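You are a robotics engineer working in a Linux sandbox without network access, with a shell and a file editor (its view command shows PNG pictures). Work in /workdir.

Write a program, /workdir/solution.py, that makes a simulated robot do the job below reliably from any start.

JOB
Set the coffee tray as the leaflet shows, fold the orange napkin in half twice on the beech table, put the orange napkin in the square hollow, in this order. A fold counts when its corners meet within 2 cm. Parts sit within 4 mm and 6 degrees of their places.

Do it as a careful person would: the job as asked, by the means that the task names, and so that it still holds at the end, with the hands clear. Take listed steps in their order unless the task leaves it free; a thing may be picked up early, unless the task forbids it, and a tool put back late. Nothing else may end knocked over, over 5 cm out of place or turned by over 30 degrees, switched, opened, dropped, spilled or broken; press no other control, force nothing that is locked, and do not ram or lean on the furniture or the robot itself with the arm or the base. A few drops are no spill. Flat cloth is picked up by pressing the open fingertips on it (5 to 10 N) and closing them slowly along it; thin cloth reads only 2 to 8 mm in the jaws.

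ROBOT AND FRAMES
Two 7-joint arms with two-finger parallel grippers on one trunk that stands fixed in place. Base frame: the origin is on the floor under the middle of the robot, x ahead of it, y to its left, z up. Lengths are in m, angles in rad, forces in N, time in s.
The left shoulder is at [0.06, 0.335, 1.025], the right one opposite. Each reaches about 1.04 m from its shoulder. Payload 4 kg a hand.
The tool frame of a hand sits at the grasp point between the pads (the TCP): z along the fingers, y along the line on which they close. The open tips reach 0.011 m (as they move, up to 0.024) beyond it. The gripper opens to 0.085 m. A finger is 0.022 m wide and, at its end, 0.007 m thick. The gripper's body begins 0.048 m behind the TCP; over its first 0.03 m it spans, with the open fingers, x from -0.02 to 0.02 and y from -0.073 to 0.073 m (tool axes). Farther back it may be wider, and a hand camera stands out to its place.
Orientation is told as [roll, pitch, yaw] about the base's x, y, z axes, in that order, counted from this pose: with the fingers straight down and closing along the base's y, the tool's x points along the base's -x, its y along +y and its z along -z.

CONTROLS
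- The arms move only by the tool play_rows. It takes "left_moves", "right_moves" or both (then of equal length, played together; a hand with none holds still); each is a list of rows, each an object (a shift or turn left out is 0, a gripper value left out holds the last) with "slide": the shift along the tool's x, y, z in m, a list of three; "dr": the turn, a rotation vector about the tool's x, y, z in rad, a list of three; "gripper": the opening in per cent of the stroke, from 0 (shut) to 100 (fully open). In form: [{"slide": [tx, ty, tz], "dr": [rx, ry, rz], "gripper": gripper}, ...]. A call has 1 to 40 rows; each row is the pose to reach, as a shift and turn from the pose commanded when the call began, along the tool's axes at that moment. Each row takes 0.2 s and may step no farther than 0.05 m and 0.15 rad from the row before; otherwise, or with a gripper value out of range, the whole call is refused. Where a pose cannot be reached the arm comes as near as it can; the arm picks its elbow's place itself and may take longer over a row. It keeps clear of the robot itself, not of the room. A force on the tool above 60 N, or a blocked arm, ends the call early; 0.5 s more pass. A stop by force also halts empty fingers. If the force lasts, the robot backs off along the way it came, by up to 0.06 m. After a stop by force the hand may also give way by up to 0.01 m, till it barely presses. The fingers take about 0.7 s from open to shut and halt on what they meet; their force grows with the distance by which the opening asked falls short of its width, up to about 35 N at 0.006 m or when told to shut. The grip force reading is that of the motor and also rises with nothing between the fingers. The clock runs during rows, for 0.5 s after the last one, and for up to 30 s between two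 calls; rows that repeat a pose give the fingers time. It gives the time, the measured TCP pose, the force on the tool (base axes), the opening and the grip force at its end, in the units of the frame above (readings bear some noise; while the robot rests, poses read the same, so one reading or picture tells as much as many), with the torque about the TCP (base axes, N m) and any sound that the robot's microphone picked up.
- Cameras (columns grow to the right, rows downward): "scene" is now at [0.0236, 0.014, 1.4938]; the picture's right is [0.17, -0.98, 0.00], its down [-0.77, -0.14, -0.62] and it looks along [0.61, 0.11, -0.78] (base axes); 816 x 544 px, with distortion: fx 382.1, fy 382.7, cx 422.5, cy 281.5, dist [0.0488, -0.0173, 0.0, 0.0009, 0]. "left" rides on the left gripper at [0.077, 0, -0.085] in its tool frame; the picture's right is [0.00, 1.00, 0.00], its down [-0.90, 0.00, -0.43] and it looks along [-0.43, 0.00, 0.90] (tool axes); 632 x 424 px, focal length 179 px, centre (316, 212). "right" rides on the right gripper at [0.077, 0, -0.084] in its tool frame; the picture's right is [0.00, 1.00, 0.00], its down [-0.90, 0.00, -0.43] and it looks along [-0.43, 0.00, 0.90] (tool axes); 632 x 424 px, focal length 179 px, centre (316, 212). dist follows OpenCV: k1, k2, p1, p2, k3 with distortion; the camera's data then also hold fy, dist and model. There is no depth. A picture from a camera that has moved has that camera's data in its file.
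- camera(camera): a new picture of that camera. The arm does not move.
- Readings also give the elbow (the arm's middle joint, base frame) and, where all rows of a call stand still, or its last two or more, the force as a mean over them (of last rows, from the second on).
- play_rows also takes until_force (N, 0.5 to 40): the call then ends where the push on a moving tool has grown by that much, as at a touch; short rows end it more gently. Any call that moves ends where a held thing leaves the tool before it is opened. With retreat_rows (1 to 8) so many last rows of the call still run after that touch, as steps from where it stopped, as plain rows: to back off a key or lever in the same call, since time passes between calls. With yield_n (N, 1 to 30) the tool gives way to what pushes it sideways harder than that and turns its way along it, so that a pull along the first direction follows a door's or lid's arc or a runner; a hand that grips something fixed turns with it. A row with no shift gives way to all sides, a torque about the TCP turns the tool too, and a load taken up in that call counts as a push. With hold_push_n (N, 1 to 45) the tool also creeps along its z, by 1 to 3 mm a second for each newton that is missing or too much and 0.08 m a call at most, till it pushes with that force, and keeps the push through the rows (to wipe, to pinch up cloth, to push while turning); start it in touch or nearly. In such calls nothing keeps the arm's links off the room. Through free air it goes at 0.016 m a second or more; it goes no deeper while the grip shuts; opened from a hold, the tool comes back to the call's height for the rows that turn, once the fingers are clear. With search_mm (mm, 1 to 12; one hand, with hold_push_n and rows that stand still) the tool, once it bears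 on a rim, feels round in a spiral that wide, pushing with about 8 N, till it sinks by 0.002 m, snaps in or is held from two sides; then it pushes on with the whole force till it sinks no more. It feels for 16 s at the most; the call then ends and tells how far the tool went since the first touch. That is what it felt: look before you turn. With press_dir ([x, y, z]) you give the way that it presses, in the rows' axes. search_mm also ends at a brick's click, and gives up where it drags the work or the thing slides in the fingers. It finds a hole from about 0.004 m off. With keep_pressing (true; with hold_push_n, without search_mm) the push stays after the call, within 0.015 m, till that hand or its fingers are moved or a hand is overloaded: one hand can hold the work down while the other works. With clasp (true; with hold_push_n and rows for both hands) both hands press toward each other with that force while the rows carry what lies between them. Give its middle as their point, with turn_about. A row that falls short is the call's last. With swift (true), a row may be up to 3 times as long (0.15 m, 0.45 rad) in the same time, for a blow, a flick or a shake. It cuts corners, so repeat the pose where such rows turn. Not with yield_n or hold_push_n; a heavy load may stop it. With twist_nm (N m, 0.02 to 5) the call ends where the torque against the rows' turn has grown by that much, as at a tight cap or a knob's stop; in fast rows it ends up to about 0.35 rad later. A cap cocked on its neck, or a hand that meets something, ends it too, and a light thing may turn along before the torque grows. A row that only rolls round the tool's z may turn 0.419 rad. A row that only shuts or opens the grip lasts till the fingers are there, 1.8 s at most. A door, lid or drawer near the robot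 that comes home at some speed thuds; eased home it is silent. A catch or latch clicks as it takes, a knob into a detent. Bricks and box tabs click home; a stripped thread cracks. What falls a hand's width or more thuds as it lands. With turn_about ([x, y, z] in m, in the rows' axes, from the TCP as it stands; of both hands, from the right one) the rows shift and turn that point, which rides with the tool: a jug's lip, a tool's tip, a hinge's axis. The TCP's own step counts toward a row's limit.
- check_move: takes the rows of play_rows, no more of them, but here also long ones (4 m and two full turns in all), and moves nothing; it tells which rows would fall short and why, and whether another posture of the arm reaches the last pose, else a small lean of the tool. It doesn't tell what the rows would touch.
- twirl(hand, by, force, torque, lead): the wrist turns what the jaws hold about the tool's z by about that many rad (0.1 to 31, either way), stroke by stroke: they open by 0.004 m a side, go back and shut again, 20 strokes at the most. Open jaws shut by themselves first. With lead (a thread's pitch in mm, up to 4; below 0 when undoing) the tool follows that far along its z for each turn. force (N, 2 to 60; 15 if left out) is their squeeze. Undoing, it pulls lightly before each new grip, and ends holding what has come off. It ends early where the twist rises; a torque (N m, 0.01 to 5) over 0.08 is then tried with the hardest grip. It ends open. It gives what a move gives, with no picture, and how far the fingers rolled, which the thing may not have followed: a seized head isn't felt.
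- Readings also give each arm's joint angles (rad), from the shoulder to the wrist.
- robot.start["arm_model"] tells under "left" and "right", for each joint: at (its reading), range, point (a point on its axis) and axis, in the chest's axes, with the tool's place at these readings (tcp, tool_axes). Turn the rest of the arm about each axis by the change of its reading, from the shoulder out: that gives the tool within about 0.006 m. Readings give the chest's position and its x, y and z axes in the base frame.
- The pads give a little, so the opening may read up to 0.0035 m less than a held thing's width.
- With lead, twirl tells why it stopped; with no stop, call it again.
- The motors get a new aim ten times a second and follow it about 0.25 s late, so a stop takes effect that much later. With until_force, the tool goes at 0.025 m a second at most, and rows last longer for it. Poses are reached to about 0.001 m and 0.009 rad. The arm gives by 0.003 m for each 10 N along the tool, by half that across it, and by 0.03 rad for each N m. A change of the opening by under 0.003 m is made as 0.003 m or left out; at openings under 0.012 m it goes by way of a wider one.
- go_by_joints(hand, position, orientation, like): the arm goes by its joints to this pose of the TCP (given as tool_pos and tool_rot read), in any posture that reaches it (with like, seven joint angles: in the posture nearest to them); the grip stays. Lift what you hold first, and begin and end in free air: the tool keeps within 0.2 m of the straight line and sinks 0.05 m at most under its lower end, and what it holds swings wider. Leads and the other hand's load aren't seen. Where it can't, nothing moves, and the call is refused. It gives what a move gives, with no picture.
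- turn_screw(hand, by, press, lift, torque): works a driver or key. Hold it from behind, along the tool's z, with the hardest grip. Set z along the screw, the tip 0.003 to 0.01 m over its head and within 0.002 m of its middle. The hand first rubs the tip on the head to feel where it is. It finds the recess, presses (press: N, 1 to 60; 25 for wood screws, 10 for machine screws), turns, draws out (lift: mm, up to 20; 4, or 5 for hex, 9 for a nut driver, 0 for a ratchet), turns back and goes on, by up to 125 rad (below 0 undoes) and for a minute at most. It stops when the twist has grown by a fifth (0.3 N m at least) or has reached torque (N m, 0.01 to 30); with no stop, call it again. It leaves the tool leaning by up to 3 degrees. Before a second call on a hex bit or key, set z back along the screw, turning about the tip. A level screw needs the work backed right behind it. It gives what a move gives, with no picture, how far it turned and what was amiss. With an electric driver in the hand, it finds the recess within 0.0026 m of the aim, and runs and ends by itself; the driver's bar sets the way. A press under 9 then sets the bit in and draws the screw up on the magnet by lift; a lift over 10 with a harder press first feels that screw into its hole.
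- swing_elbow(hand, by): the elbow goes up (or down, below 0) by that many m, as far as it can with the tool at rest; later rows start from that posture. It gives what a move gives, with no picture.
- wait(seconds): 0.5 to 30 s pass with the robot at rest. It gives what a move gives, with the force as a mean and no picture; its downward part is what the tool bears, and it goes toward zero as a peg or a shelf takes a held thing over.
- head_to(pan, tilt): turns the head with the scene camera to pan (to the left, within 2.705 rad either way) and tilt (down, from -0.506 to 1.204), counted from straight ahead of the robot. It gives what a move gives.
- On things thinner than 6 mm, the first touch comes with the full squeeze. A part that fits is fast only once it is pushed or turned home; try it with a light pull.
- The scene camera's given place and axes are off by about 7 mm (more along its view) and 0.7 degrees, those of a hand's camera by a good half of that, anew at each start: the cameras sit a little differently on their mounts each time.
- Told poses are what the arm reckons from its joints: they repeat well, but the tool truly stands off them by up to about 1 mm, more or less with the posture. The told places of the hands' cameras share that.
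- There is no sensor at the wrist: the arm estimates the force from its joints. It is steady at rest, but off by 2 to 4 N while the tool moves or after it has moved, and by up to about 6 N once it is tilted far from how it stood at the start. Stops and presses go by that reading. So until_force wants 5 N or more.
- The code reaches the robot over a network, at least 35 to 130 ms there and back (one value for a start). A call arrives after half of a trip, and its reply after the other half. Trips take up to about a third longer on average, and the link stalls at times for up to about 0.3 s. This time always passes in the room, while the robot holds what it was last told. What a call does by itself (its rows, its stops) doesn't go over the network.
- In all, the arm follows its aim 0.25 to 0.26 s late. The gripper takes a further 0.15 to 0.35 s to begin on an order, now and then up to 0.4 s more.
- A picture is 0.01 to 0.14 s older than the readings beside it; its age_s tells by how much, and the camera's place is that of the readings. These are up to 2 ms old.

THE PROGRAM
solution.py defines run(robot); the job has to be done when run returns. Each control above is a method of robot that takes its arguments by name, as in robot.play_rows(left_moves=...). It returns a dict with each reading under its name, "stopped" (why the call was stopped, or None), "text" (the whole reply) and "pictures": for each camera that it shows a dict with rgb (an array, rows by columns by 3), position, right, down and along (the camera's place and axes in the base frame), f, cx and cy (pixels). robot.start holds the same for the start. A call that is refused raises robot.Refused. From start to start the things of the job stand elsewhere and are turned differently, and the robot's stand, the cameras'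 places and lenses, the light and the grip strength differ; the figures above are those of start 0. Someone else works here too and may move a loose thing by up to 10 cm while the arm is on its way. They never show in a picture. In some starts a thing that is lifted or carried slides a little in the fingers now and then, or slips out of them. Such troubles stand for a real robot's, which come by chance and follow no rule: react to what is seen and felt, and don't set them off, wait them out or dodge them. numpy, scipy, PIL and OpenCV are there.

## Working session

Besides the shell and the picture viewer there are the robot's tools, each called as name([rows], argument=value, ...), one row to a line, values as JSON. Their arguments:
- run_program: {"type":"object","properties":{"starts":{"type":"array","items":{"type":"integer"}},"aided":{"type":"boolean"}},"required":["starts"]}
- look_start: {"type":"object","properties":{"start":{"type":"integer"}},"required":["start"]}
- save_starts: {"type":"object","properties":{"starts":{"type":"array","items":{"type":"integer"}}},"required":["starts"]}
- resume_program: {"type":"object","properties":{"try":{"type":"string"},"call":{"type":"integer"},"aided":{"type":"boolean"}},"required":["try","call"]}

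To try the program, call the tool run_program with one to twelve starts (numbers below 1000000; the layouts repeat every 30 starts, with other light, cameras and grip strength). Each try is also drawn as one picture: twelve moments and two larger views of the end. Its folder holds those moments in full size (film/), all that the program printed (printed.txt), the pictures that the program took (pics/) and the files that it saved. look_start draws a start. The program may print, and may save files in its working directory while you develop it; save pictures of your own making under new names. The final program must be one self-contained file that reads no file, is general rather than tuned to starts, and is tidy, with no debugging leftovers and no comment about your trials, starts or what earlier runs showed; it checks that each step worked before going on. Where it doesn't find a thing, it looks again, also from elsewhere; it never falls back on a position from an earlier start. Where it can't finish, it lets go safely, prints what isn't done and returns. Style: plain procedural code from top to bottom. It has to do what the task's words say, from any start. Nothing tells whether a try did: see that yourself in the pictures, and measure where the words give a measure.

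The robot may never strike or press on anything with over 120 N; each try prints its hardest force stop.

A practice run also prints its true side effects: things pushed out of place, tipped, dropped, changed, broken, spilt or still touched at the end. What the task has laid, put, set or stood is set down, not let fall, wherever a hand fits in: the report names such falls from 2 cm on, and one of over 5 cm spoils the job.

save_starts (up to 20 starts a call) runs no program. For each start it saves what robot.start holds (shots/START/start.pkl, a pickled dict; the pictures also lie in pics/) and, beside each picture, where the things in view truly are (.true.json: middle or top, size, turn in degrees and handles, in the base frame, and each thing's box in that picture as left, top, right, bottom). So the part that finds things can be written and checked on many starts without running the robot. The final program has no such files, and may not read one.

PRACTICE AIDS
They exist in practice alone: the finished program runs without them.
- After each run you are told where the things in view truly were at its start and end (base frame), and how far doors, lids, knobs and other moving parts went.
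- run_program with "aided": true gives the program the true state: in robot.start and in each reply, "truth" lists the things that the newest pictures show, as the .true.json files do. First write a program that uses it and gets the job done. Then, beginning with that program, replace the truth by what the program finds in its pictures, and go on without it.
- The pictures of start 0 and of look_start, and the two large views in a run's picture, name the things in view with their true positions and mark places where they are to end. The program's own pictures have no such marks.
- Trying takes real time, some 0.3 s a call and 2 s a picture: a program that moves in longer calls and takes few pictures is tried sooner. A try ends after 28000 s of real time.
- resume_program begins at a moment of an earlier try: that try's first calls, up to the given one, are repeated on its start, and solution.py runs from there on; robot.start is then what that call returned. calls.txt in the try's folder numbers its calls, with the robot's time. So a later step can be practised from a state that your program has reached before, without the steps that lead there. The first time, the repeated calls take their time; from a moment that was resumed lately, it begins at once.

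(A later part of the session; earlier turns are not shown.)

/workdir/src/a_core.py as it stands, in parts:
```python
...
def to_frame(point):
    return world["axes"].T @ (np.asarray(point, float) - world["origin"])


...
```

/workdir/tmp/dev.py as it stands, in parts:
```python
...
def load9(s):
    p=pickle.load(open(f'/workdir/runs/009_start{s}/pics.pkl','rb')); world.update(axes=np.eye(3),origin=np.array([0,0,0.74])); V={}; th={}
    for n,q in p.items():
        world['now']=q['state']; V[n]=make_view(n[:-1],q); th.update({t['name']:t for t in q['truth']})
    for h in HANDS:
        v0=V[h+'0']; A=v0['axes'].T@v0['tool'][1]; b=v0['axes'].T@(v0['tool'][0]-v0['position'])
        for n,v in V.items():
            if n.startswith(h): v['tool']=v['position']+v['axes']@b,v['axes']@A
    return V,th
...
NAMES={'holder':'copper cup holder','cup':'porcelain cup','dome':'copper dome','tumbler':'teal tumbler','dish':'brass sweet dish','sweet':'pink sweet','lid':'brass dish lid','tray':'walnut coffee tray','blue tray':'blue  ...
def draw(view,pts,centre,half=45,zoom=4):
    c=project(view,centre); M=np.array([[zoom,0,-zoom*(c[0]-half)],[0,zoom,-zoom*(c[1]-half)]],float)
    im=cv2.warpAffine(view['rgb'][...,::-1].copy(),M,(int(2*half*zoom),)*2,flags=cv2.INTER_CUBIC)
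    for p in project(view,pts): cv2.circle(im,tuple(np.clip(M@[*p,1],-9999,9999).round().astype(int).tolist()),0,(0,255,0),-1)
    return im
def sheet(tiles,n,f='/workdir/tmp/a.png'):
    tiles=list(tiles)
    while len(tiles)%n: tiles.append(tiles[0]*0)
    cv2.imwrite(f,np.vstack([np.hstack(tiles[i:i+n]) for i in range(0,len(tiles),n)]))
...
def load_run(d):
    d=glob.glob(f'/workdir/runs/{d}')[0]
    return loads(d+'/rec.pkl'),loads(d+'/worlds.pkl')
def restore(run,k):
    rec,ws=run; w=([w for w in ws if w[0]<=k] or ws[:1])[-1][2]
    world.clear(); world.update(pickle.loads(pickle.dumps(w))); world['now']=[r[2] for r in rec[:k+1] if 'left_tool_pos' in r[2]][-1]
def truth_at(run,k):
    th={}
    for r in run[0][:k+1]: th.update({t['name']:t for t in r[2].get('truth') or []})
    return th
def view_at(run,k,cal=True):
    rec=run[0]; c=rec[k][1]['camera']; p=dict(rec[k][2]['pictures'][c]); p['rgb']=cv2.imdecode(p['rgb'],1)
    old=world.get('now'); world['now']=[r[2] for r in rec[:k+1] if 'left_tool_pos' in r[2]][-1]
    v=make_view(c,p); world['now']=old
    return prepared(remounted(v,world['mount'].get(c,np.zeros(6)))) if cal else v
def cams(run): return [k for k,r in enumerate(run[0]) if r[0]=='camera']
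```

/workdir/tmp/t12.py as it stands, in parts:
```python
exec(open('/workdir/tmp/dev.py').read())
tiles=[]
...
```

```bash
cd /workdir && awk '/set_part \(tumbler/{p=1} p' runs/011_start8/log.txt | cut -c1-260
```

```text
 > set_part (tumbler) 
  < plan_carry tumbler (-inf, right, [0.3005, -0.2994, 0.0074], None, None)  ([0.2561, 0.3221, 0.004], R(h0.00 t0.00))
  < relay_spot tumbler [0.08, -0.13, 0.0]  ([0.2561, 0.3221, 0.004], R(h0.00 t0.00))
  < plan_carry tumbler (5.2000, left, [0.08, -0.13, 0.0], R(h0.25 t0.00), R(h-0.51 t0.00))  ([0.2561, 0.3221, 0.004], R(h0.00 t0.00))
  #152 t223/388  R13 [15.3, -677.4, 261.2] R(h0.00 t0.20) F[-1, -2, -1] w85.1 
  > pick (left, tumbler, R(h0.25 t0.00)) 
   #153 t225/390  L6 [192.3, 306.4, 138.1] R(h0.25 t0.00) F[0, -1, 1] w84.7 
   #155 cam left
   < find_part tumbler True (0.8889, 0) ([0.2558, 0.323, 0.004], R(h0.00 t0.00))
   #156 t227/394  L3 [256.2, 323.4, 115.7] R(h0.25 t0.00) F[-1, 1, 1] w64.8 
   #157 t230/396  L5 [255.4, 323.3, 66.8] R(h0.25 t0.00) F[2, -1, 0] w64.8 
   #158 t232/398  L4 [255.4, 323.0, 67.5] R(h0.25 t0.00) F[2, -1, 0] w48.3 
      TRUE teal tumbler [0.2556 0.3231] foot 0.004 tilt 0 yaw -87.0
   #160 cam left
  < pick tumbler True  
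  #161 t238/412  L21 [79.2, -129.1, 132.5] R(h-0.51 t0.01) F[-2, 0, -2] w48.3 
     TRUE teal tumbler [ 0.0791 -0.1291] foot 0.069 tilt 0 yaw -130.0
  > lower (left, [0.08, -0.13, -0.001], R(h-0.51 t0.00), 0.0030) 
   #162 t239/415  L6 [79.8, -130.7, 72.5] R(h-0.51 t0.01) F[-2, -1, -2] w48.3 
      TRUE teal tumbler [ 0.0801 -0.1311] foot 0.009 tilt 0 yaw -130.0
   #163 t241/418  L6 [79.8, -130.1, 63.2] R(h-0.51 t0.00) F[0, -1, 1] w48.3 
      TRUE teal tumbler [ 0.0801 -0.1301] foot 0.000 tilt 0 yaw -130.0
  < lower  0.0007  
  #164 t243/420  L3 [79.8, -129.5, 62.6] R(h-0.51 t0.00) F[0, -1, 0] w64.8 
  #165 t245/422  L4 [79.3, -129.6, 145.1] R(h-0.51 t0.00) F[-2, -1, 0] w64.8 
  < plan_carry tumbler (4.8826, right, [0.3005, -0.2994, 0.0074], R(h0.66 t0.21), R(h0.90 t0.21))  ([0.08, -0.13, 0.0], R(h0.00 t0.00))
  #166 t248/426  L13 [14.9, 308.2, 259.3] R(h0.00 t0.20) F[0, -1, 0] w64.8 
  > pick (right, tumbler, R(h0.66 t0.21)) 
   #167 t251/429  R13 [16.1, -179.1, 135.1] R(h0.66 t0.21) F[-2, -1, -2] w85.1 
   #169 cam right
   < find_part tumbler True (0.9583, 0) ([0.0797, -0.1292, 0.0], R(h0.00 t0.00))
   #170 t254/434  R3 [79.0, -129.9, 109.7] R(h0.66 t0.21) F[-1, -2, 0] w65.1 
   #171 t256/437  R5 [79.3, -129.5, 64.8] R(h0.66 t0.21) F[-1, 0, 0] w65.1 
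   #172 t258/441  R4 [79.3, -129.7, 65.0] R(h0.66 t0.21) F[-2, 0, 0] w48.3 
   #174 cam right
  < pick tumbler True  
  > put_in_seat (right, tumbler, R(h0.90 t0.21)) 
   #175 t262/449  R13 [157.4, -237.1, 95.7] R(h0.77 t0.21) F[-2, 0, 0] w37.1 MISS157 stopped in row 8 (right hand): the held thing left the tool; the commanded pose is now the measured one
      TRUE copper cup holder [ 0.2992 -0.2389] foot 0.008 tilt 0 yaw -144.0
      TRUE porcelain cup [ 0.2992 -0.2379] foot 0.022 tilt 0 yaw 141.0
      TRUE teal tumbler [ 0.1522 -0.194 ] foot -0.004 tilt 60 yaw -151.0
  < put_in_seat tumbler None  
  #176 t263/451  R3 [157.4, -237.6, 95.5] R(h0.77 t0.21) F[-2, 0, 0] w64.8 
     TRUE teal tumbler [ 0.256  -0.0609] foot -0.013 tilt 88 yaw -115.0
  #177 t264/457  R3 [157.5, -237.4, 145.7] R(h0.77 t0.21) F[0, 0, -1] w64.8 
     TRUE teal tumbler [ 0.267  -0.0349] foot -0.011 tilt 88 yaw 75.0
     TRUE napkin [[169, 22, 1], [271, 63, 4], [188, -23, 18], [41, -3, 1]] 0.22 top 0.057 {}
  > take_stock (()) 
   #178 t266/459  L5 [147.4, 241.5, 207.6] R(h0.16 t0.10) F[-1, 0, 0] w84.7 
   #180 cam left
   #181 t268/464  R5 [151.4, -271.0, 208.1] R(h0.41 t0.10) F[-1, -1, -2] w84.7 
   #183 cam right
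   < find_tray tray True  ([0.2021, -0.3041, 0.0], R(h0.01 t0.00))
   < find_tray blue tray True  ([0.197, 0.316, 0.0], R(h0.07 t0.00))
   < find_part tumbler False (0.1739, 0.1182) 
   < find_part dish True (0.7486, 0) ([0.2656, 0.4057, 0.004], R(h0.00 t0.00))
   < find_part sweet True (1.0000, 0) ([0.1159, 0.3958, 0.004], R(h0.00 t0.00))
   < find_part lid True (0.7838, 0) ([0.1911, 0.4004, 0.004], R(h0.00 t0.00))
   #184 t272/471  L5 [46.5, 122.8, 208.0] R(h-0.06 t0.11) F[0, -1, -1] w85.1 
   #186 cam left
   #187 t277/479  R12 [14.5, -677.4, 259.9] R(h-0.00 t0.20) F[0, -1, -1] w84.7 
   #188 t278/481  L6 [51.9, -95.8, 206.9] R(h-0.49 t0.10) F[0, -1, 0] w85.1 
   #190 cam left
   < find_tray tray False  ([0.2021, -0.3041, 0.0], R(h0.01 t0.00))
   #191 t283/488  L12 [249.1, 346.0, 207.7] R(h0.28 t0.10) F[0, 0, -1] w84.7 
   #193 cam left
   #194 t287/495  R10 [248.0, -370.9, 206.6] R(h0.22 t0.11) F[-1, -1, 0] w84.7 
   #196 cam right
   < find_tray tray True  ([0.2019, -0.3042, 0.0], R(h0.01 t0.00))
   < find_tray blue tray True  ([0.197, 0.316, 0.0], R(h0.07 t0.00))
   < find_part tumbler False (0.1711, 0.1316) 
   < find_part dish True (0.6358, 0) ([0.2663, 0.405, 0.004], R(h0.00 t0.00))
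   < find_part sweet True (1.0000, 0) ([0.1165, 0.3954, 0.004], R(h0.00 t0.00))
   < find_part lid True (0.6849, 0) ([0.1913, 0.4001, 0.004], R(h0.00 t0.00))
  < take_stock  False  
 < set_part tumbler False  
```

```bash
cd /workdir && for s in 3 5 6 7 8 10 11 12 13 14 15 22; do echo == $s; grep -n -A2 -E "stopped|MISS" runs/011_start$s/log.txt | grep -E "stopped|MISS|TRUE" | cut -c1-190; grep -n -E "False" runs/011_start$s/log.txt | cut -c1-200 | head -12; done
```

```text
== 3
7: #9 t9/19  L14 [117.0, 285.9, 202.5] R(h-2.47 t0.42) F[-2, 0, 0] w85.3 MISS22 R14 [131.8, -221.8, 169.9] R(h-2.73 t0.47) F[-2, 1, 0] w85.3 MISS168 right hand out of reach, approached as fa
16: #24 t23/47  L14 [90.3, 269.9, 194.3] R(h-0.13 t0.30) F[1, 0, -2] w85.3 MISS35 R14 [88.8, -225.6, 172.3] R(h-0.40 t0.39) F[-1, 0, 1] w85.3 MISS173 right hand out of reach, approached as f
56:    #43 t56/115  R8 [300.9, -241.4, 52.2] R(h-0.21 t0.00) F[-2, 0, 2] w56.3 MISS9 stopped in row 6 (right hand): the force on the tool changed by as much as was asked; the commanded pose 
57-       TRUE copper cup holder [ 0.3016 -0.2418] foot 0.016 tilt 0 yaw -1.0
64:    #46 t60/123  R7 [303.4, -241.3, 52.4] R(h-0.21 t0.00) F[-2, 1, 1] w56.3 MISS9 stopped in row 6 (right hand): the force on the tool changed by as much as was asked; the commanded pose 
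65-       TRUE copper cup holder [ 0.3044 -0.2418] foot 0.016 tilt 0 yaw -1.0
89:   #58 t76/150  R14 [100.1, 265.9, 113.3] R(h0.92 t0.00) F[-2, 0, 1] w85.3 MISS4 
188:    #115 t164/308  R8 [302.3, -302.1, 81.3] R(h-0.93 t0.00) F[0, -1, 0] w48.1 MISS9 stopped in row 7 (right hand): the force on the tool changed by as much as was asked; the commanded po
189-       TRUE teal tumbler [ 0.303  -0.3026] foot 0.016 tilt 0 yaw 129.0
196:    #118 t169/317  R8 [303.8, -302.0, 81.2] R(h-0.94 t0.00) F[0, 1, 0] w48.1 MISS9 stopped in row 7 (right hand): the force on the tool changed by as much as was asked; the commanded pos
197-       TRUE teal tumbler [ 0.3044 -0.3026] foot 0.016 tilt 0 yaw 128.0
270:   #160 t234/439  R29 [260.8, -320.8, 120.6] R(h-0.84 t0.01) F[-1, 0, 0] w37.1 MISS5 
271-      TRUE pink sweet [ 0.2606 -0.321 ] foot 0.088 tilt 0 yaw 97.0
== 5
268:    #168 t260/439  R9 [300.9, -295.4, 87.8] R(h0.93 t0.22) F[-1, 3, 1] w48.1 MISS16 stopped in row 4 (right hand): the force on the tool changed by as much as was asked; the commanded po
276:    #171 t263/447  R8 [303.0, -296.5, 87.5] R(h0.94 t0.21) F[-1, 1, 1] w48.1 MISS16 stopped in row 4 (right hand): the force on the tool changed by as much as was asked; the commanded po
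277-       TRUE teal tumbler [ 0.3017 -0.2974] foot 0.008 tilt 1 yaw -112.0
284:    #174 t267/456  R8 [299.5, -296.4, 87.0] R(h0.93 t0.21) F[2, 1, 2] w48.1 MISS15 stopped in row 5 (right hand): the force on the tool changed by as much as was asked; the commanded pos
285-       TRUE teal tumbler [ 0.2997 -0.2964] foot 0.008 tilt 0 yaw -112.0
292:    #177 t270/465  R8 [302.2, -294.8, 85.3] R(h0.94 t0.21) F[1, 0, -1] w48.1 MISS13 stopped in row 4 (right hand): the force on the tool changed by as much as was asked; the commanded po
293-       TRUE teal tumbler [ 0.3017 -0.2954] foot 0.008 tilt 0 yaw -111.0
300:    #180 t274/473  R8 [300.2, -298.4, 85.6] R(h0.93 t0.22) F[-1, 3, 0] w48.1 MISS14 stopped in row 5 (right hand): the force on the tool changed by as much as was asked; the commanded po
301-       TRUE teal tumbler [ 0.2997 -0.2984] foot 0.008 tilt 1 yaw -112.0
308:    #183 t278/480  R7 [300.4, -293.8, 85.6] R(h0.94 t0.21) F[-2, 1, 1] w48.1 MISS14 stopped in row 5 (right hand): the force on the tool changed by as much as was asked; the commanded po
317:    #186 t281/488  R8 [302.0, -298.0, 85.5] R(h0.93 t0.22) F[0, 5, 0] w48.1 MISS14 stopped in row 4 (right hand): the force on the tool changed by as much as was asked; the commanded pos
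318-       TRUE teal tumbler [ 0.3007 -0.2984] foot 0.008 tilt 1 yaw -112.0
== 6
132:   #89 t133/228  R7 [154.0, -263.7, 112.2] R(h0.34 t0.21) F[0, 0, 2] w38.0 MISS70 stopped in row 5 (right hand): the held thing left the tool; the commanded pose is now the measured one
133-      TRUE porcelain cup [ 0.1278 -0.2739] foot 0.008 tilt 0 yaw -116.0
144:   < find_part cup False (0.1885, 0.1739) 
155:   < find_tray tray False  ([0.202, -0.3004, 0.0], R(h0.00 t0.00))
162:   < find_part cup False (0.2648, 0.2573) 
168:  < take_stock  False  
169: < set_part cup False  
== 7
296:   #182 t275/454  L4 [264.5, 400.2, 34.2] R(h0.78 t0.07) F[2, 1, 2] w74.5 MISS4 
323:   #200 t307/513  R14 [108.9, -180.7, 63.1] R(h0.66 t0.14) F[0, 0, -1] w47.9 MISS285 stopped in row 5 (right hand): the held thing left the tool; the commanded pose is now the measured o
324-      TRUE brass sweet dish [ 0.0796 -0.1273] foot 0.000 tilt 0 yaw -160.0
351:   #217 t330/553  R15 [148.7, -244.4, 65.4] R(h0.75 t0.14) F[1, 0, -2] w50.8 MISS210 stopped in row 8 (right hand): the held thing left the tool; the commanded pose is now the measured o
352-      TRUE brass sweet dish [ 0.1199 -0.2182] foot 0.004 tilt 16 yaw -127.0
436:    #265 t393/664  R8 [299.7, -365.3, 50.2] R(h0.95 t0.14) F[0, 0, 2] w61.9 MISS9 stopped in row 6 (right hand): the force on the tool changed by as much as was asked; the commanded pose
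437-       TRUE brass sweet dish [ 0.3005 -0.3624] foot 0.004 tilt 15 yaw -93.0
444:    #268 t396/672  R8 [301.9, -365.5, 51.8] R(h0.95 t0.14) F[0, -1, -1] w61.9 MISS11 stopped in row 5 (right hand): the force on the tool changed by as much as was asked; the commanded p
445-       TRUE brass sweet dish [ 0.3025 -0.3624] foot 0.005 tilt 17 yaw -92.0
452:    #271 t401/681  R8 [298.8, -364.6, 50.6] R(h0.95 t0.15) F[3, 0, 0] w61.9 MISS10 stopped in row 7 (right hand): the force on the tool changed by as much as was asked; the commanded pos
453-       TRUE brass sweet dish [ 0.2995 -0.3614] foot 0.004 tilt 16 yaw -93.0
460:    #274 t405/687  R8 [301.6, -362.9, 52.7] R(h0.95 t0.15) F[2, 0, 0] w61.9 MISS12 stopped in row 5 (right hand): the force on the tool changed by as much as was asked; the commanded pos
461-       TRUE brass sweet dish [ 0.3025 -0.3594] foot 0.006 tilt 18 yaw -92.0
468:    #277 t409/693  R8 [299.6, -366.2, 50.1] R(h0.95 t0.14) F[2, 0, 0] w61.9 MISS9 stopped in row 7 (right hand): the force on the tool changed by as much as was asked; the commanded pose
469-       TRUE brass sweet dish [ 0.3005 -0.3634] foot 0.004 tilt 16 yaw -92.0
476:    #280 t413/699  R7 [299.1, -363.4, 50.3] R(h0.95 t0.14) F[2, -1, -1] w61.9 MISS9 stopped in row 6 (right hand): the force on the tool changed by as much as was asked; the commanded po
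477-       TRUE brass sweet dish [ 0.2995 -0.3604] foot 0.004 tilt 17 yaw -92.0
484:    #283 t416/706  R7 [301.7, -366.7, 50.0] R(h0.95 t0.14) F[1, 1, -1] w61.9 MISS9 stopped in row 6 (right hand): the force on the tool changed by as much as was asked; the commanded pos
485-       TRUE brass sweet dish [ 0.3025 -0.3634] foot 0.004 tilt 16 yaw -92.0
533:    #311 t449/763  R8 [299.9, -366.2, 49.8] R(h0.95 t0.14) F[1, -1, -1] w60.9 MISS8 stopped in row 7 (right hand): the force on the tool changed by as much as was asked; the commanded po
534-       TRUE brass sweet dish [ 0.3005 -0.3634] foot 0.004 tilt 14 yaw -83.0
541:    #314 t453/771  R8 [302.6, -366.1, 52.1] R(h0.94 t0.14) F[2, -1, 0] w60.9 MISS11 stopped in row 6 (right hand): the force on the tool changed by as much as was asked; the commanded po
542-       TRUE brass sweet dish [ 0.3035 -0.3634] foot 0.006 tilt 14 yaw -84.0
549:    #317 t456/777  R7 [298.3, -365.1, 50.4] R(h0.94 t0.14) F[2, 0, 0] w60.9 MISS9 stopped in row 7 (right hand): the force on the tool changed by as much as was asked; the commanded pose
550-       TRUE brass sweet dish [ 0.2995 -0.3614] foot 0.004 tilt 14 yaw -84.0
557:    #320 t460/785  R8 [301.3, -363.4, 53.0] R(h0.96 t0.14) F[0, -1, -1] w60.9 MISS12 stopped in row 5 (right hand): the force on the tool changed by as much as was asked; the commanded p
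558-       TRUE brass sweet dish [ 0.3015 -0.3604] foot 0.007 tilt 14 yaw -83.0
565:    #323 t464/792  R8 [299.4, -366.4, 50.0] R(h0.95 t0.14) F[2, 0, 0] w60.9 MISS9 stopped in row 6 (right hand): the force on the tool changed by as much as was asked; the commanded pose
566-       TRUE brass sweet dish [ 0.3005 -0.3634] foot 0.004 tilt 14 yaw -83.0
574:    #326 t467/799  R7 [299.0, -362.8, 52.7] R(h0.95 t0.14) F[0, -1, 0] w60.9 MISS11 stopped in row 5 (right hand): the force on the tool changed by as much as was asked; the commanded po
575-       TRUE brass sweet dish [ 0.2995 -0.3594] foot 0.007 tilt 14 yaw -83.0
582:    #329 t471/807  R7 [301.1, -367.5, 49.8] R(h0.95 t0.14) F[0, 0, 0] w60.9 MISS8 stopped in row 6 (right hand): the force on the tool changed by as much as was asked; the commanded pose
583-       TRUE porcelain cup [ 0.301  -0.2354] foot 0.022 tilt 0 yaw -151.0
584-       TRUE brass sweet dish [ 0.3015 -0.3644] foot 0.004 tilt 14 yaw -83.0
703:   #399 t581/981  R13 [193.9, -324.2, 98.2] R(h0.34 t0.13) F[2, 0, -1] w8.0 MISS64 stopped in row 11 (right hand): the held thing left the tool; the commanded pose is now the measured on
704-      TRUE brass dish lid [ 0.1592 -0.277 ] foot 0.008 tilt 0 yaw -148.0
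738:    #421 t609/1029  R7 [297.3, -361.9, 88.5] R(h0.24 t0.13) F[2, -1, -1] w15.7 MISS10 stopped in row 6 (right hand): the force on the tool changed by as much as was asked; the commanded 
739-       TRUE brass sweet dish [ 0.3005 -0.3634] foot 0.008 tilt 0 yaw -83.0
740-       TRUE pink sweet [ 0.2995 -0.3604] foot 0.017 tilt 0 yaw -122.0
748:    #424 t613/1039  R6 [298.7, -362.2, 83.5] R(h0.25 t0.14) F[2, -3, 1] w15.7 MISS5 stopped in row 6 (right hand): the force on the tool changed by as much as was asked; the commanded po
749-       TRUE brass sweet dish [ 0.3015 -0.3634] foot 0.008 tilt 0 yaw -82.0
750-       TRUE brass dish lid [ 0.3015 -0.3614] foot 0.036 tilt 0 yaw -154.0
757:    #427 t617/1046  R7 [294.6, -361.4, 89.2] R(h0.25 t0.14) F[1, 1, 0] w15.7 MISS10 stopped in row 6 (right hand): the force on the tool changed by as much as was asked; the commanded po
758-       TRUE brass dish lid [ 0.2965 -0.3615] foot 0.040 tilt 2 yaw -154.0
765:    #430 t621/1052  R6 [298.5, -358.9, 89.8] R(h0.25 t0.14) F[1, -2, 2] w15.7 MISS11 stopped in row 5 (right hand): the force on the tool changed by as much as was asked; the commanded p
766-       TRUE pink sweet [ 0.3005 -0.3604] foot 0.017 tilt 0 yaw -121.0
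767-       TRUE brass dish lid [ 0.3005 -0.3584] foot 0.041 tilt 2 yaw -154.0
774:    #433 t625/1060  R6 [295.6, -363.1, 87.8] R(h0.25 t0.14) F[1, 0, 0] w15.7 MISS9 stopped in row 6 (right hand): the force on the tool changed by as much as was asked; the commanded pos
775-       TRUE brass sweet dish [ 0.3005 -0.3634] foot 0.008 tilt 0 yaw -83.0
776-       TRUE pink sweet [ 0.2995 -0.3604] foot 0.017 tilt 0 yaw -122.0
784:    #436 t628/1068  R6 [296.2, -359.7, 89.1] R(h0.26 t0.14) F[1, -1, 0] w15.7 MISS10 stopped in row 5 (right hand): the force on the tool changed by as much as was asked; the commanded p
785-       TRUE brass sweet dish [ 0.3015 -0.3624] foot 0.008 tilt 2 yaw -81.0
786-       TRUE pink sweet [ 0.2995 -0.3604] foot 0.017 tilt 2 yaw -120.0
796:    #439 t632/1075  R6 [298.1, -363.7, 86.7] R(h0.25 t0.15) F[3, 0, 0] w15.7 MISS8 stopped in row 6 (right hand): the force on the tool changed by as much as was asked; the commanded pos
797-       TRUE brass sweet dish [ 0.3005 -0.3634] foot 0.008 tilt 0 yaw -82.0
798-       TRUE brass dish lid [ 0.2995 -0.3634] foot 0.035 tilt 7 yaw -154.0
401:  < sits_right dish False ([-0.0007, 0.0032, -0.0014], [0.0273, -0.0113], 0.2235, 0.4756) 
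499:  < sits_right dish False ([-0.0021, 0.002, -0.0013], [0.0027, -0.0573], 0.2344, 0.5196) 
== 8
280:   #175 t262/449  R13 [157.4, -237.1, 95.7] R(h0.77 t0.21) F[-2, 0, 0] w37.1 MISS157 stopped in row 8 (right hand): the held thing left the tool; the commanded pose is now the measured o
281-      TRUE copper cup holder [ 0.2992 -0.2389] foot 0.008 tilt 0 yaw -144.0
282-      TRUE porcelain cup [ 0.2992 -0.2379] foot 0.022 tilt 0 yaw 141.0
70:  < pick holder False  
76:  < pick holder False  
297:   < find_part tumbler False (0.1739, 0.1182) 
306:   < find_tray tray False  ([0.2021, -0.3041, 0.0], R(h0.01 t0.00))
313:   < find_part tumbler False (0.1711, 0.1316) 
317:  < take_stock  False  
318: < set_part tumbler False  
== 10
289:   #181 t271/466  L3 [284.5, 406.8, 76.8] R(h0.82 t0.29) F[0, -2, 4] w74.0 MISS4 
290:   #182 t273/469  L4 [280.7, 404.7, 33.9] R(h0.81 t0.27) F[0, -1, 0] w74.0 MISS5 
== 11
61:   #59 t76/135  L4 [147.0, 248.9, 54.3] R(h-0.33 t0.02) F[0, -1, 1] w72.4 MISS16 stopped in row 4 (left hand): the force on the tool changed by as much as was asked; the commanded pose no
62-      TRUE copper cup holder [0.1752 0.2542] foot 0.002 tilt 9 yaw -87.0
63-      TRUE brass dish lid [0.1894 0.4122] foot 0.004 tilt 0 yaw -84.0
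251:    #167 t251/409  R7 [299.6, -238.6, 113.5] R(h0.37 t0.29) F[-1, -1, 1] w13.7 MISS6 stopped in row 7 (right hand): the force on the tool changed by as much as was asked; the commanded p
252-       TRUE copper cup holder [ 0.2998 -0.2369] foot 0.007 tilt 2 yaw -166.0
253-       TRUE porcelain cup [ 0.3018 -0.2369] foot 0.021 tilt 4 yaw 106.0
263:    #170 t255/417  R6 [302.0, -238.9, 114.5] R(h0.37 t0.28) F[-1, -1, 2] w13.7 MISS7 stopped in row 6 (right hand): the force on the tool changed by as much as was asked; the commanded p
264-       TRUE copper dome [ 0.3068 -0.2359] foot 0.061 tilt 5 yaw -172.0
271:    #173 t260/426  R7 [297.4, -239.3, 112.1] R(h0.38 t0.29) F[-1, 0, 2] w13.7 MISS4 stopped in row 7 (right hand): the force on the tool changed by as much as was asked; the commanded po
272-       TRUE copper cup holder [ 0.2998 -0.2369] foot 0.007 tilt 1 yaw -165.0
273-       TRUE porcelain cup [ 0.3008 -0.2369] foot 0.021 tilt 2 yaw 106.0
283:    #176 t264/434  R7 [300.8, -236.6, 114.3] R(h0.37 t0.28) F[-2, 0, 2] w13.7 MISS6 stopped in row 7 (right hand): the force on the tool changed by as much as was asked; the commanded po
284-       TRUE copper cup holder [ 0.2998 -0.2379] foot 0.008 tilt 1 yaw -165.0
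285-       TRUE porcelain cup [ 0.3008 -0.2369] foot 0.022 tilt 1 yaw 106.0
295:    #179 t268/441  R7 [298.9, -241.8, 113.4] R(h0.37 t0.29) F[-2, 2, 2] w13.7 MISS6 stopped in row 7 (right hand): the force on the tool changed by as much as was asked; the commanded po
296-       TRUE porcelain cup [ 0.3008 -0.2379] foot 0.022 tilt 2 yaw 106.0
297-       TRUE copper dome [ 0.3038 -0.2389] foot 0.060 tilt 7 yaw -171.0
305:    #182 t272/452  R7 [298.7, -236.6, 113.0] R(h0.37 t0.28) F[-2, 0, 1] w13.7 MISS5 stopped in row 7 (right hand): the force on the tool changed by as much as was asked; the commanded po
306-       TRUE copper cup holder [ 0.2998 -0.2369] foot 0.007 tilt 2 yaw -165.0
307-       TRUE porcelain cup [ 0.3008 -0.2359] foot 0.021 tilt 3 yaw 103.0
317:    #185 t276/459  R7 [300.9, -241.1, 113.5] R(h0.37 t0.29) F[-1, 0, 4] w13.7 MISS6 
318-       TRUE copper cup holder [ 0.2998 -0.2379] foot 0.008 tilt 1 yaw -165.0
319-       TRUE porcelain cup [ 0.3008 -0.2379] foot 0.021 tilt 1 yaw 103.0
322:   #186 t277/461  R1 [300.2, -241.0, 114.3] R(h0.37 t0.28) F[-2, 0, 0] w13.7 MISS5 
323-      TRUE copper cup holder [ 0.2998 -0.2379] foot 0.008 tilt 0 yaw -165.0
324-      TRUE porcelain cup [ 0.3008 -0.2379] foot 0.022 tilt 0 yaw 103.0
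503:    #284 t437/732  R6 [300.6, -369.0, 68.0] R(h0.81 t0.15) F[-9, -3, 13] w57.2 MISS11 
504-       TRUE copper cup holder [ 0.3218 -0.264 ] foot 0.008 tilt 0 yaw -159.0
505-       TRUE porcelain cup [ 0.3218 -0.263 ] foot 0.022 tilt 0 yaw 109.0
510:    #285 t438/737  R13 [300.5, -368.9, 68.2] R(h0.81 t0.14) F[-4, -2, 3] w57.2 MISS26 stopped in row 4 (right hand): the force on the tool changed by as much as was asked; the commanded 
511-       TRUE teal tumbler [ 0.3337 -0.321 ] foot 0.006 tilt 11 yaw -112.0
517:    #287 t440/743  R3 [303.0, -368.9, 67.8] R(h0.81 t0.15) F[-7, -5, 13] w57.2 MISS11 
518-       TRUE copper cup holder [ 0.3228 -0.263 ] foot 0.008 tilt 0 yaw -159.0
519-       TRUE porcelain cup [ 0.3218 -0.262 ] foot 0.022 tilt 0 yaw 109.0
524:    #288 t442/747  R13 [302.6, -368.6, 68.1] R(h0.81 t0.14) F[-4, -3, 2] w57.2 MISS25 stopped in row 4 (right hand): the force on the tool changed by as much as was asked; the commanded 
525-       TRUE porcelain cup [ 0.3228 -0.262 ] foot 0.022 tilt 0 yaw 109.0
526-       TRUE teal tumbler [ 0.3337 -0.319 ] foot 0.006 tilt 12 yaw -112.0
533:    #290 t444/752  R3 [298.9, -367.5, 68.0] R(h0.81 t0.15) F[-7, -2, 12] w57.2 MISS11 
534-       TRUE teal tumbler [ 0.3317 -0.322 ] foot 0.007 tilt 5 yaw -114.0
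535-       TRUE brass sweet dish [ 0.3007 -0.3639] foot 0.015 tilt 3 yaw -147.0
536:    #291 t445/755  R13 [298.7, -367.6, 68.2] R(h0.81 t0.14) F[-4, -2, 2] w57.2 MISS26 stopped in row 4 (right hand): the force on the tool changed by as much as was asked; the commanded 
537-       TRUE teal tumbler [ 0.3317 -0.323 ] foot 0.007 tilt 3 yaw -114.0
538-       TRUE brass sweet dish [ 0.2997 -0.3639] foot 0.015 tilt 4 yaw -147.0
544:    #293 t448/761  R3 [302.0, -366.1, 67.8] R(h0.81 t0.15) F[-7, -3, 10] w57.2 MISS11 
545-       TRUE copper cup holder [ 0.3238 -0.261 ] foot 0.008 tilt 0 yaw -159.0
546-       TRUE porcelain cup [ 0.3238 -0.261 ] foot 0.022 tilt 0 yaw 109.0
551:    #294 t449/765  R13 [301.9, -366.3, 68.1] R(h0.81 t0.14) F[-4, 0, 1] w57.2 MISS26 stopped in row 4 (right hand): the force on the tool changed by as much as was asked; the commanded p
552-       TRUE teal tumbler [ 0.3347 -0.319 ] foot 0.007 tilt 9 yaw -114.0
558:    #296 t451/770  R3 [300.3, -369.3, 67.8] R(h0.81 t0.14) F[-7, 0, 12] w57.2 MISS11 
559-       TRUE teal tumbler [ 0.3317 -0.323 ] foot 0.008 tilt 0 yaw -117.0
560-       TRUE brass sweet dish [ 0.3017 -0.3649] foot 0.015 tilt 3 yaw -147.0
561:    #297 t453/774  R13 [300.2, -369.3, 67.9] R(h0.81 t0.14) F[-2, 0, 2] w57.2 MISS25 stopped in row 5 (right hand): the force on the tool changed by as much as was asked; the commanded p
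562-       TRUE brass sweet dish [ 0.3017 -0.3659] foot 0.015 tilt 3 yaw -147.0
567:    #299 t456/779  R3 [299.2, -365.3, 67.7] R(h0.81 t0.14) F[-7, -3, 13] w57.2 MISS11 
568-       TRUE teal tumbler [ 0.3337 -0.322 ] foot 0.007 tilt 3 yaw -116.0
569-       TRUE brass sweet dish [ 0.3007 -0.3609] foot 0.015 tilt 4 yaw -147.0
570:    #300 t457/782  R13 [299.4, -365.6, 68.0] R(h0.81 t0.14) F[-3, -2, 1] w57.2 MISS25 stopped in row 4 (right hand): the force on the tool changed by as much as was asked; the commanded 
571-       TRUE brass sweet dish [ 0.3007 -0.3609] foot 0.015 tilt 4 yaw -147.0
572-       TRUE walnut coffee tray [ 0.2347 -0.3389] foot 0.000 tilt 0 yaw -83.0
578:    #302 t459/786  R3 [303.0, -369.8, 67.4] R(h0.81 t0.15) F[-6, -3, 12] w57.2 MISS11 
579-       TRUE teal tumbler [ 0.3327 -0.322 ] foot 0.008 tilt 1 yaw -116.0
580-       TRUE brass sweet dish [ 0.3047 -0.3659] foot 0.015 tilt 4 yaw -147.0
581:    #303 t461/789  R13 [302.5, -370.2, 67.6] R(h0.81 t0.15) F[-2, -1, 1] w57.2 MISS25 stopped in row 5 (right hand): the force on the tool changed by as much as was asked; the commanded 
582-       TRUE teal tumbler [ 0.3327 -0.323 ] foot 0.008 tilt 0 yaw -116.0
583-       TRUE brass sweet dish [ 0.3037 -0.3659] foot 0.015 tilt 4 yaw -147.0
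664:  #350 t525/897  L24 [93.2, 48.7, 102.9] R(h0.05 t0.01) F[0, 0, 0] w26.3 MISS239 stopped in row 17 (left hand): the held thing left the tool; the commanded pose is now the measured one
665-     TRUE pink sweet [0.1021 0.0702] foot 0.000 tilt 177 yaw 155.0
666-     TRUE napkin [[169, 21, 0], [274, 62, 1], [158, -23, 1], [33, 15, 1]] 0.23 top 0.054 {}
21: < find_mount  ([-0.0022, -0.0038, -0.0059, -0.0042, 0.0079, -0.003], False)  
68:  < pick holder False  
76:  < pick holder False  
336:  < sits_right dome False ([0.0006, -0.0046, -0.0015], [0.0554, 0.1144], 0.3750, 0.3043) 
342:  < pick dome False  
496:     < find_tray tray False  ([0.2018, -0.3048, 0.0006], R(h0.00 t0.00))
497:    < see_tray  False  
498:   < see_seat dish False  ([0.0823, -0.1316, 0.0], R(h0.00 t0.00))
599:  < sits_right dish False ([0.0059, -0.0028, -0.0006], [0.0104, -0.009], -0.0630, 0.2288) 
676:   < find_part sweet False (0.2143, 0.1088) 
683:   < find_tray tray False  ([0.2345, -0.3405, 0.0], R(h0.12 t0.00))
690:   < find_part sweet False (0.0549, 0.0411) 
== 12
292:    #180 t271/437  R7 [296.7, -303.1, 76.6] R(h0.83 t0.21) F[2, 0, 2] w47.6 MISS5 stopped in row 7 (right hand): the force on the tool changed by as much as was asked; the commanded pose
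293-       TRUE teal tumbler [ 0.2994 -0.3001] foot 0.015 tilt 1 yaw -117.0
300:    #183 t275/446  R8 [299.3, -302.5, 77.2] R(h0.84 t0.21) F[1, 1, 1] w47.6 MISS5 stopped in row 8 (right hand): the force on the tool changed by as much as was asked; the commanded pose
301-       TRUE teal tumbler [ 0.3014 -0.3001] foot 0.016 tilt 1 yaw -117.0
308:    #186 t279/454  R8 [293.8, -302.7, 77.1] R(h0.83 t0.21) F[1, 0, 1] w47.6 MISS5 stopped in row 8 (right hand): the force on the tool changed by as much as was asked; the commanded pose
309-       TRUE teal tumbler [ 0.2954 -0.3001] foot 0.016 tilt 1 yaw -117.0
316:    #189 t284/462  R8 [298.3, -300.9, 76.9] R(h0.84 t0.22) F[1, 0, 4] w47.6 MISS5 
317-       TRUE teal tumbler [ 0.3004 -0.2981] foot 0.015 tilt 1 yaw -117.0
319:   #190 t284/465  R1 [297.0, -301.0, 77.4] R(h0.84 t0.21) F[3, 0, -2] w47.6 MISS6 
320-      TRUE teal tumbler [ 0.2994 -0.2981] foot 0.016 tilt 1 yaw -117.0
349:   #206 t307/502  L4 [269.5, 414.7, 33.8] R(h0.81 t0.14) F[-1, -1, 0] w74.0 MISS5 
351-      TRUE blue cup tray [0.1956 0.3308] foot 0.000 tilt 0 yaw -90.0
359:   #212 t320/532  L6 [153.8, -144.0, 32.6] R(h-0.54 t0.14) F[-2, 0, 2] w56.8 stopped in row 6 (left hand): the force on the tool changed by as much as was asked; the commanded pose now l
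360-      TRUE brass sweet dish [ 0.1552 -0.1453] foot -0.001 tilt 4 yaw -166.0
110:  < pick cup False  
118:  < pick cup False  
== 13
140:    #94 t138/257  R16 [299.3, -243.8, 74.3] R(h0.24 t0.14) F[0, 0, 0] w45.5 stopped in row 16 (right hand): the force on the tool changed by as much as was asked; the commanded pose now 
141-       TRUE porcelain cup [ 0.3022 -0.2428] foot 0.022 tilt 0 yaw -152.0
291:   #182 t277/479  L4 [284.9, 416.3, 34.2] R(h0.84 t0.15) F[0, 2, 1] w74.5 MISS4 
== 14
208:    #131 t195/350  R7 [296.2, -242.6, 107.9] R(h0.30 t0.21) F[0, -1, 2] w13.9 stopped in row 7 (right hand): the force on the tool changed by as much as was asked; the commanded pose now
209-       TRUE copper dome [ 0.2991 -0.2424] foot 0.058 tilt 0 yaw -167.0
271:    #168 t253/446  R7 [299.9, -302.5, 78.8] R(h0.93 t0.21) F[0, 0, 0] w47.9 MISS6 stopped in row 7 (right hand): the force on the tool changed by as much as was asked; the commanded pose
272-       TRUE teal tumbler [ 0.2999 -0.3024] foot 0.013 tilt 1 yaw -110.0
279:    #171 t257/454  R7 [302.0, -302.5, 81.1] R(h0.92 t0.21) F[1, -1, 1] w47.9 MISS9 stopped in row 7 (right hand): the force on the tool changed by as much as was asked; the commanded pos
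280-       TRUE teal tumbler [ 0.3019 -0.3034] foot 0.016 tilt 0 yaw -110.0
395:  #234 t362/653  L17 [10.5, 357.8, 258.4] R(h0.00 t0.20) F[-2, -1, 0] w53.0 MISS4 
== 15
73:   #52 t75/142  R9 [186.9, -216.9, 67.1] R(h0.15 t0.20) F[2, -3, -2] w48.5 MISS40 stopped in row 8 (right hand): the held thing left the tool; the commanded pose is now the measured one
74-      TRUE copper cup holder [ 0.1403 -0.1805] foot -0.003 tilt 8 yaw -148.0
115:    #74 t107/200  R8 [299.6, -238.8, 43.5] R(h0.02 t0.22) F[2, -3, 3] w56.4 stopped in row 8 (right hand): the force on the tool changed by as much as was asked; the commanded pose now l
116-       TRUE copper cup holder [ 0.3014 -0.2392] foot 0.005 tilt 7 yaw 123.0
201:    #123 t181/324  R15 [297.6, -241.1, 74.8] R(h0.31 t0.21) F[2, -2, 2] w45.6 stopped in row 15 (right hand): the force on the tool changed by as much as was asked; the commanded pose no
202-       TRUE porcelain cup [ 0.3014 -0.2402] foot 0.022 tilt 0 yaw -147.0
230:  #141 t205/361  L19 [249.5, 232.2, 122.4] R(h0.64 t0.00) F[-2, 2, 0] w5.1 MISS413 stopped in row 5 (left hand): the held thing left the tool; the commanded pose is now the measured one
231-     TRUE copper dome [0.2627 0.2267] foot 0.004 tilt 0 yaw -86.0
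359:    #214 t322/563  R5 [300.3, -299.4, 100.3] R(h0.94 t0.22) F[-4, -3, 15] w48.1 MISS15 
360-       TRUE teal tumbler [ 0.3025 -0.2962] foot 0.016 tilt 0 yaw -112.0
361:    #215 t324/567  R15 [300.6, -299.2, 100.5] R(h0.94 t0.22) F[0, -3, 1] w48.1 MISS29 stopped in row 4 (right hand): the force on the tool changed by as much as was asked; the commanded 
362-       TRUE teal tumbler [ 0.3025 -0.2972] foot 0.016 tilt 1 yaw -112.0
367:    #217 t326/572  R3 [303.7, -301.6, 100.1] R(h0.93 t0.22) F[-2, -5, 14] w48.1 MISS15 
368-       TRUE teal tumbler [ 0.3055 -0.2992] foot 0.016 tilt 0 yaw -112.0
369:    #218 t327/576  R15 [303.8, -301.5, 100.4] R(h0.93 t0.21) F[0, -2, 2] w48.1 MISS29 stopped in row 4 (right hand): the force on the tool changed by as much as was asked; the commanded 
370-       TRUE teal tumbler [ 0.3055 -0.2992] foot 0.016 tilt 1 yaw -112.0
375:    #220 t329/582  R4 [297.9, -302.1, 100.1] R(h0.94 t0.22) F[-4, -5, 16] w48.1 MISS15 
376-       TRUE teal tumbler [ 0.2995 -0.3002] foot 0.016 tilt 1 yaw -112.0
377:    #221 t331/586  R15 [299.4, -301.8, 100.1] R(h0.93 t0.21) F[0, -3, 1] w48.1 MISS29 stopped in row 5 (right hand): the force on the tool changed by as much as was asked; the commanded 
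378-       TRUE teal tumbler [ 0.3005 -0.2992] foot 0.016 tilt 1 yaw -112.0
383:    #223 t333/594  R4 [301.7, -299.5, 100.0] R(h0.93 t0.22) F[-4, -5, 14] w48.1 MISS14 
384-       TRUE teal tumbler [ 0.3035 -0.2972] foot 0.016 tilt 1 yaw -112.0
385:    #224 t334/597  R15 [301.9, -299.5, 100.0] R(h0.93 t0.22) F[1, -4, 0] w48.1 MISS28 stopped in row 4 (right hand): the force on the tool changed by as much as was asked; the commanded 
390:    #226 t336/603  R3 [299.6, -303.4, 99.4] R(h0.94 t0.22) F[-4, -3, 15] w48.1 MISS14 
391-       TRUE teal tumbler [ 0.3015 -0.3012] foot 0.016 tilt 0 yaw -112.0
392:    #227 t338/607  R14 [299.6, -303.0, 99.7] R(h0.94 t0.21) F[2, -2, 1] w48.1 MISS28 stopped in row 4 (right hand): the force on the tool changed by as much as was asked; the commanded p
393-       TRUE teal tumbler [ 0.3005 -0.3012] foot 0.016 tilt 1 yaw -112.0
398:    #229 t340/612  R3 [300.0, -298.8, 99.0] R(h0.94 t0.22) F[-1, -4, 15] w48.1 MISS14 
399-       TRUE copper dome [ 0.3224 -0.2482] foot 0.058 tilt 0 yaw -137.0
400-       TRUE teal tumbler [ 0.3015 -0.2962] foot 0.016 tilt 0 yaw -111.0
401:    #230 t341/616  R14 [300.0, -298.7, 99.3] R(h0.94 t0.22) F[2, -4, 0] w48.1 MISS28 stopped in row 4 (right hand): the force on the tool changed by as much as was asked; the commanded p
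402-       TRUE copper cup holder [ 0.3214 -0.2472] foot 0.008 tilt 0 yaw 127.0
403-       TRUE teal tumbler [ 0.3015 -0.2962] foot 0.016 tilt 1 yaw -111.0
408:    #232 t343/621  R3 [302.0, -303.9, 99.0] R(h0.94 t0.22) F[-2, -4, 15] w48.1 MISS14 
409-       TRUE teal tumbler [ 0.3035 -0.3012] foot 0.016 tilt 1 yaw -111.0
410:    #233 t345/626  R14 [301.9, -304.3, 99.1] R(h0.94 t0.21) F[1, -2, 2] w48.1 MISS28 stopped in row 4 (right hand): the force on the tool changed by as much as was asked; the commanded p
411-       TRUE teal tumbler [ 0.3035 -0.3022] foot 0.016 tilt 1 yaw -112.0
550:  #314 t465/831  L23 [79.6, -144.6, 104.8] R(h-0.61 t0.00) F[-3, 1, 0] w27.6 stopped in row 23 (left hand): the held thing left the tool; the commanded pose is now the measured one
551-     TRUE pink sweet [ 0.0692 -0.1426] foot 0.000 tilt 180 yaw 120.0
146:  < pick cup False  
154:  < pick cup False  
353:     < find_tray tray False  ([0.2015, -0.3048, -0.0016], R(h0.00 t0.00))
354:    < see_tray  False  
355:   < see_seat tumbler False  ([0.0783, -0.1444, 0.0], R(h0.00 t0.00))
426:  < sits_right tumbler False ([-0.0046, -0.005, -0.0002], [0.0088, -0.0142], 0.2740, 0.2605) 
432:  < pick tumbler False  
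== 22
365:  #223 t349/613  L23 [82.7, -145.9, 104.3] R(h-0.67 t0.00) F[1, 0, -2] w29.5 stopped in row 23 (left hand): the held thing left the tool; the commanded pose is now the measured one
366-     TRUE pink sweet [ 0.0658 -0.1691] foot 0.000 tilt 180 yaw 114.0
452:   #277 t430/744  R13 [88.8, -143.3, 99.6] R(h0.50 t0.07) F[0, 0, -1] w6.5 MISS271 stopped in row 4 (right hand): the held thing left the tool; the commanded pose is now the measured one
453-      TRUE brass dish lid [ 0.0789 -0.1281] foot 0.000 tilt 0 yaw -140.0
```

```bash
cd /workdir && cat > tmp/t13.py <<'EOF'
exec(open('/workdir/tmp/dev.py').read())
tiles=[]
for d,k,n in [('011_start6',97,'cup'),('011_start6',110,'cup'),('011_start8',186,'tumbler'),('011_start8',190,'tumbler'),('011_start11',355,'sweet'),('011_start11',360,'sweet'),('011_start11',340,'sweet'),('011_start15',325,'sweet'),('011_start15',330,'sweet'),('011_start15',310,'sweet'),('011_start22',235,'sweet'),('011_start22',215,'sweet'),('011_start7',225,'dish'),('011_start7',243,'dish'),('011_start15',58,'holder')]:
    run=load_run(d); k=[c for c in cams(run) if c>=k][0]; restore(run,k); v=view_at(run,k); t=truth_at(run,k)[NAMES[n]]; c=to_frame(t['centre'])
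    s=np.linalg.norm(c-v['position']); half=int(9/s); im=draw(v,np.zeros((0,3)),c,half,150/half); im=cv2.resize(im,(300,300))
    cv2.putText(im,f"{d[4:]} {k} tilt{t['tilt']}",(3,15),0,0.5,(255,255,255)); tiles.append(im)
sheet(tiles,5)
EOF
python3 tmp/t13.py; sed -n 58,78p runs/011_start8/log.txt | cut -c1-160;  sed -n 103,120p runs/011_start12/log.txt | cut -c1-160
```

```text
  #43 t59/118  L13 [11.9, 308.2, 260.2] R(h0.00 t0.20) F[0, -1, 0] w72.4 
  > pick (right, holder, R(h0.66 t0.28)) 
   #44 t62/122  R13 [9.5, -185.7, 115.8] R(h0.66 t0.28) F[-2, -2, -1] w85.1 
   #46 cam right
   < find_part holder True (0.5608, 0.2551) ([0.0788, -0.1284, 0.0], R(h0.00 t0.00))
   #47 t65/127  R4 [77.9, -129.6, 72.7] R(h0.67 t0.28) F[-1, -1, -1] w72.4 
      TRUE copper cup holder [ 0.1301 -0.1131] foot 0.000 tilt 0 yaw -90.0
   #48 t67/130  R4 [76.8, -128.7, 35.1] R(h0.67 t0.28) F[-2, -1, 0] w72.4 
      TRUE copper cup holder [ 0.174 -0.1  ] foot 0.000 tilt 0 yaw -90.0
   #49 t69/133  R4 [77.0, -128.8, 35.3] R(h0.67 t0.27) F[-1, -1, 0] w47.9 
   #50 t70/134  R3 [77.0, -128.8, 35.3] R(h0.67 t0.27) F[-1, -1, 0] w72.8 
   #51 t72/138  R5 [76.2, -129.6, 145.5] R(h0.67 t0.28) F[-1, -1, -1] w72.8 
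  < pick holder False  
  < plan_carry holder (4.5701, right, [0.2998, -0.2373, 0.008], R(h0.67 t0.28), R(h0.08 t0.28))  ([0.0788, -0.1284, 0.0], R(h0.00 t0.00))
  > pick (right, holder, R(h0.67 t0.28)) 
   #52 t73/139  R3 [7.2, -184.4, 115.1] R(h0.67 t0.28) F[-2, -2, 0] w85.1 
   #54 cam right
   < find_part holder True (0.6016, 0.2125) ([0.1734, -0.0988, 0.0], R(h0.00 t0.00))
  < pick holder False  
  < plan_carry holder (4.5541, right, [0.2998, -0.2373, 0.008], R(h1.02 t0.28), R(h0.08 t0.28))  ([0.1734, -0.0988, 0.0], R(h0.00 t0.00))
  > pick (right, holder, R(h1.02 t0.28)) 
   #70 t99/171  L3 [122.7, 322.1, 81.1] R(h0.23 t0.00) F[0, 0, 1] w62.4 
      TRUE porcelain cup [0.1666 0.2747] foot 0.004 tilt 0 yaw -108.0
   #71 t100/173  L3 [121.4, 322.7, 55.7] R(h0.22 t0.00) F[0, 0, 0] w62.4 
      TRUE porcelain cup [0.1727 0.2687] foot 0.004 tilt 0 yaw -108.0
   #72 t102/176  L4 [121.0, 322.8, 56.7] R(h0.22 t0.01) F[1, -2, -1] w38.0 
   #73 t104/178  L3 [121.0, 322.8, 56.7] R(h0.22 t0.01) F[0, -2, -1] w62.4 
   #74 t105/180  L4 [121.4, 322.0, 145.2] R(h0.22 t0.01) F[1, 2, -1] w62.4 
  < pick cup False  
  < plan_carry cup (-inf, right, [0.2981, -0.2399, 0.0204], None, None)  ([0.1221, 0.3223, 0.004], R(h0.00 t0.00))
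  < relay_spot cup [0.155, -0.145, 0.0]  ([0.1221, 0.3223, 0.004], R(h0.00 t0.00))
  < plan_carry cup (5.2000, left, [0.155, -0.145, 0.0], R(h0.23 t0.00), R(h-0.54 t0.00))  ([0.1221, 0.3223, 0.004], R(h0.00 t0.00))
  > pick (left, cup, R(h0.23 t0.00)) 
   #75 t107/182  L3 [57.9, 307.4, 114.2] R(h0.22 t0.00) F[-1, 0, 1] w85.2 
   #77 cam left
   < find_part cup True (0.6879, 0.1548) ([0.1732, 0.2686, 0.004], R(h0.00 t0.00))
  < pick cup False  
  < plan_carry cup (-inf, right, [0.2981, -0.2399, 0.0204], None, None)  ([0.1732, 0.2686, 0.004], R(h0.00 t0.00))
  < relay_spot cup [0.155, -0.145, 0.0]  ([0.1732, 0.2686, 0.004], R(h0.00 t0.00))
```

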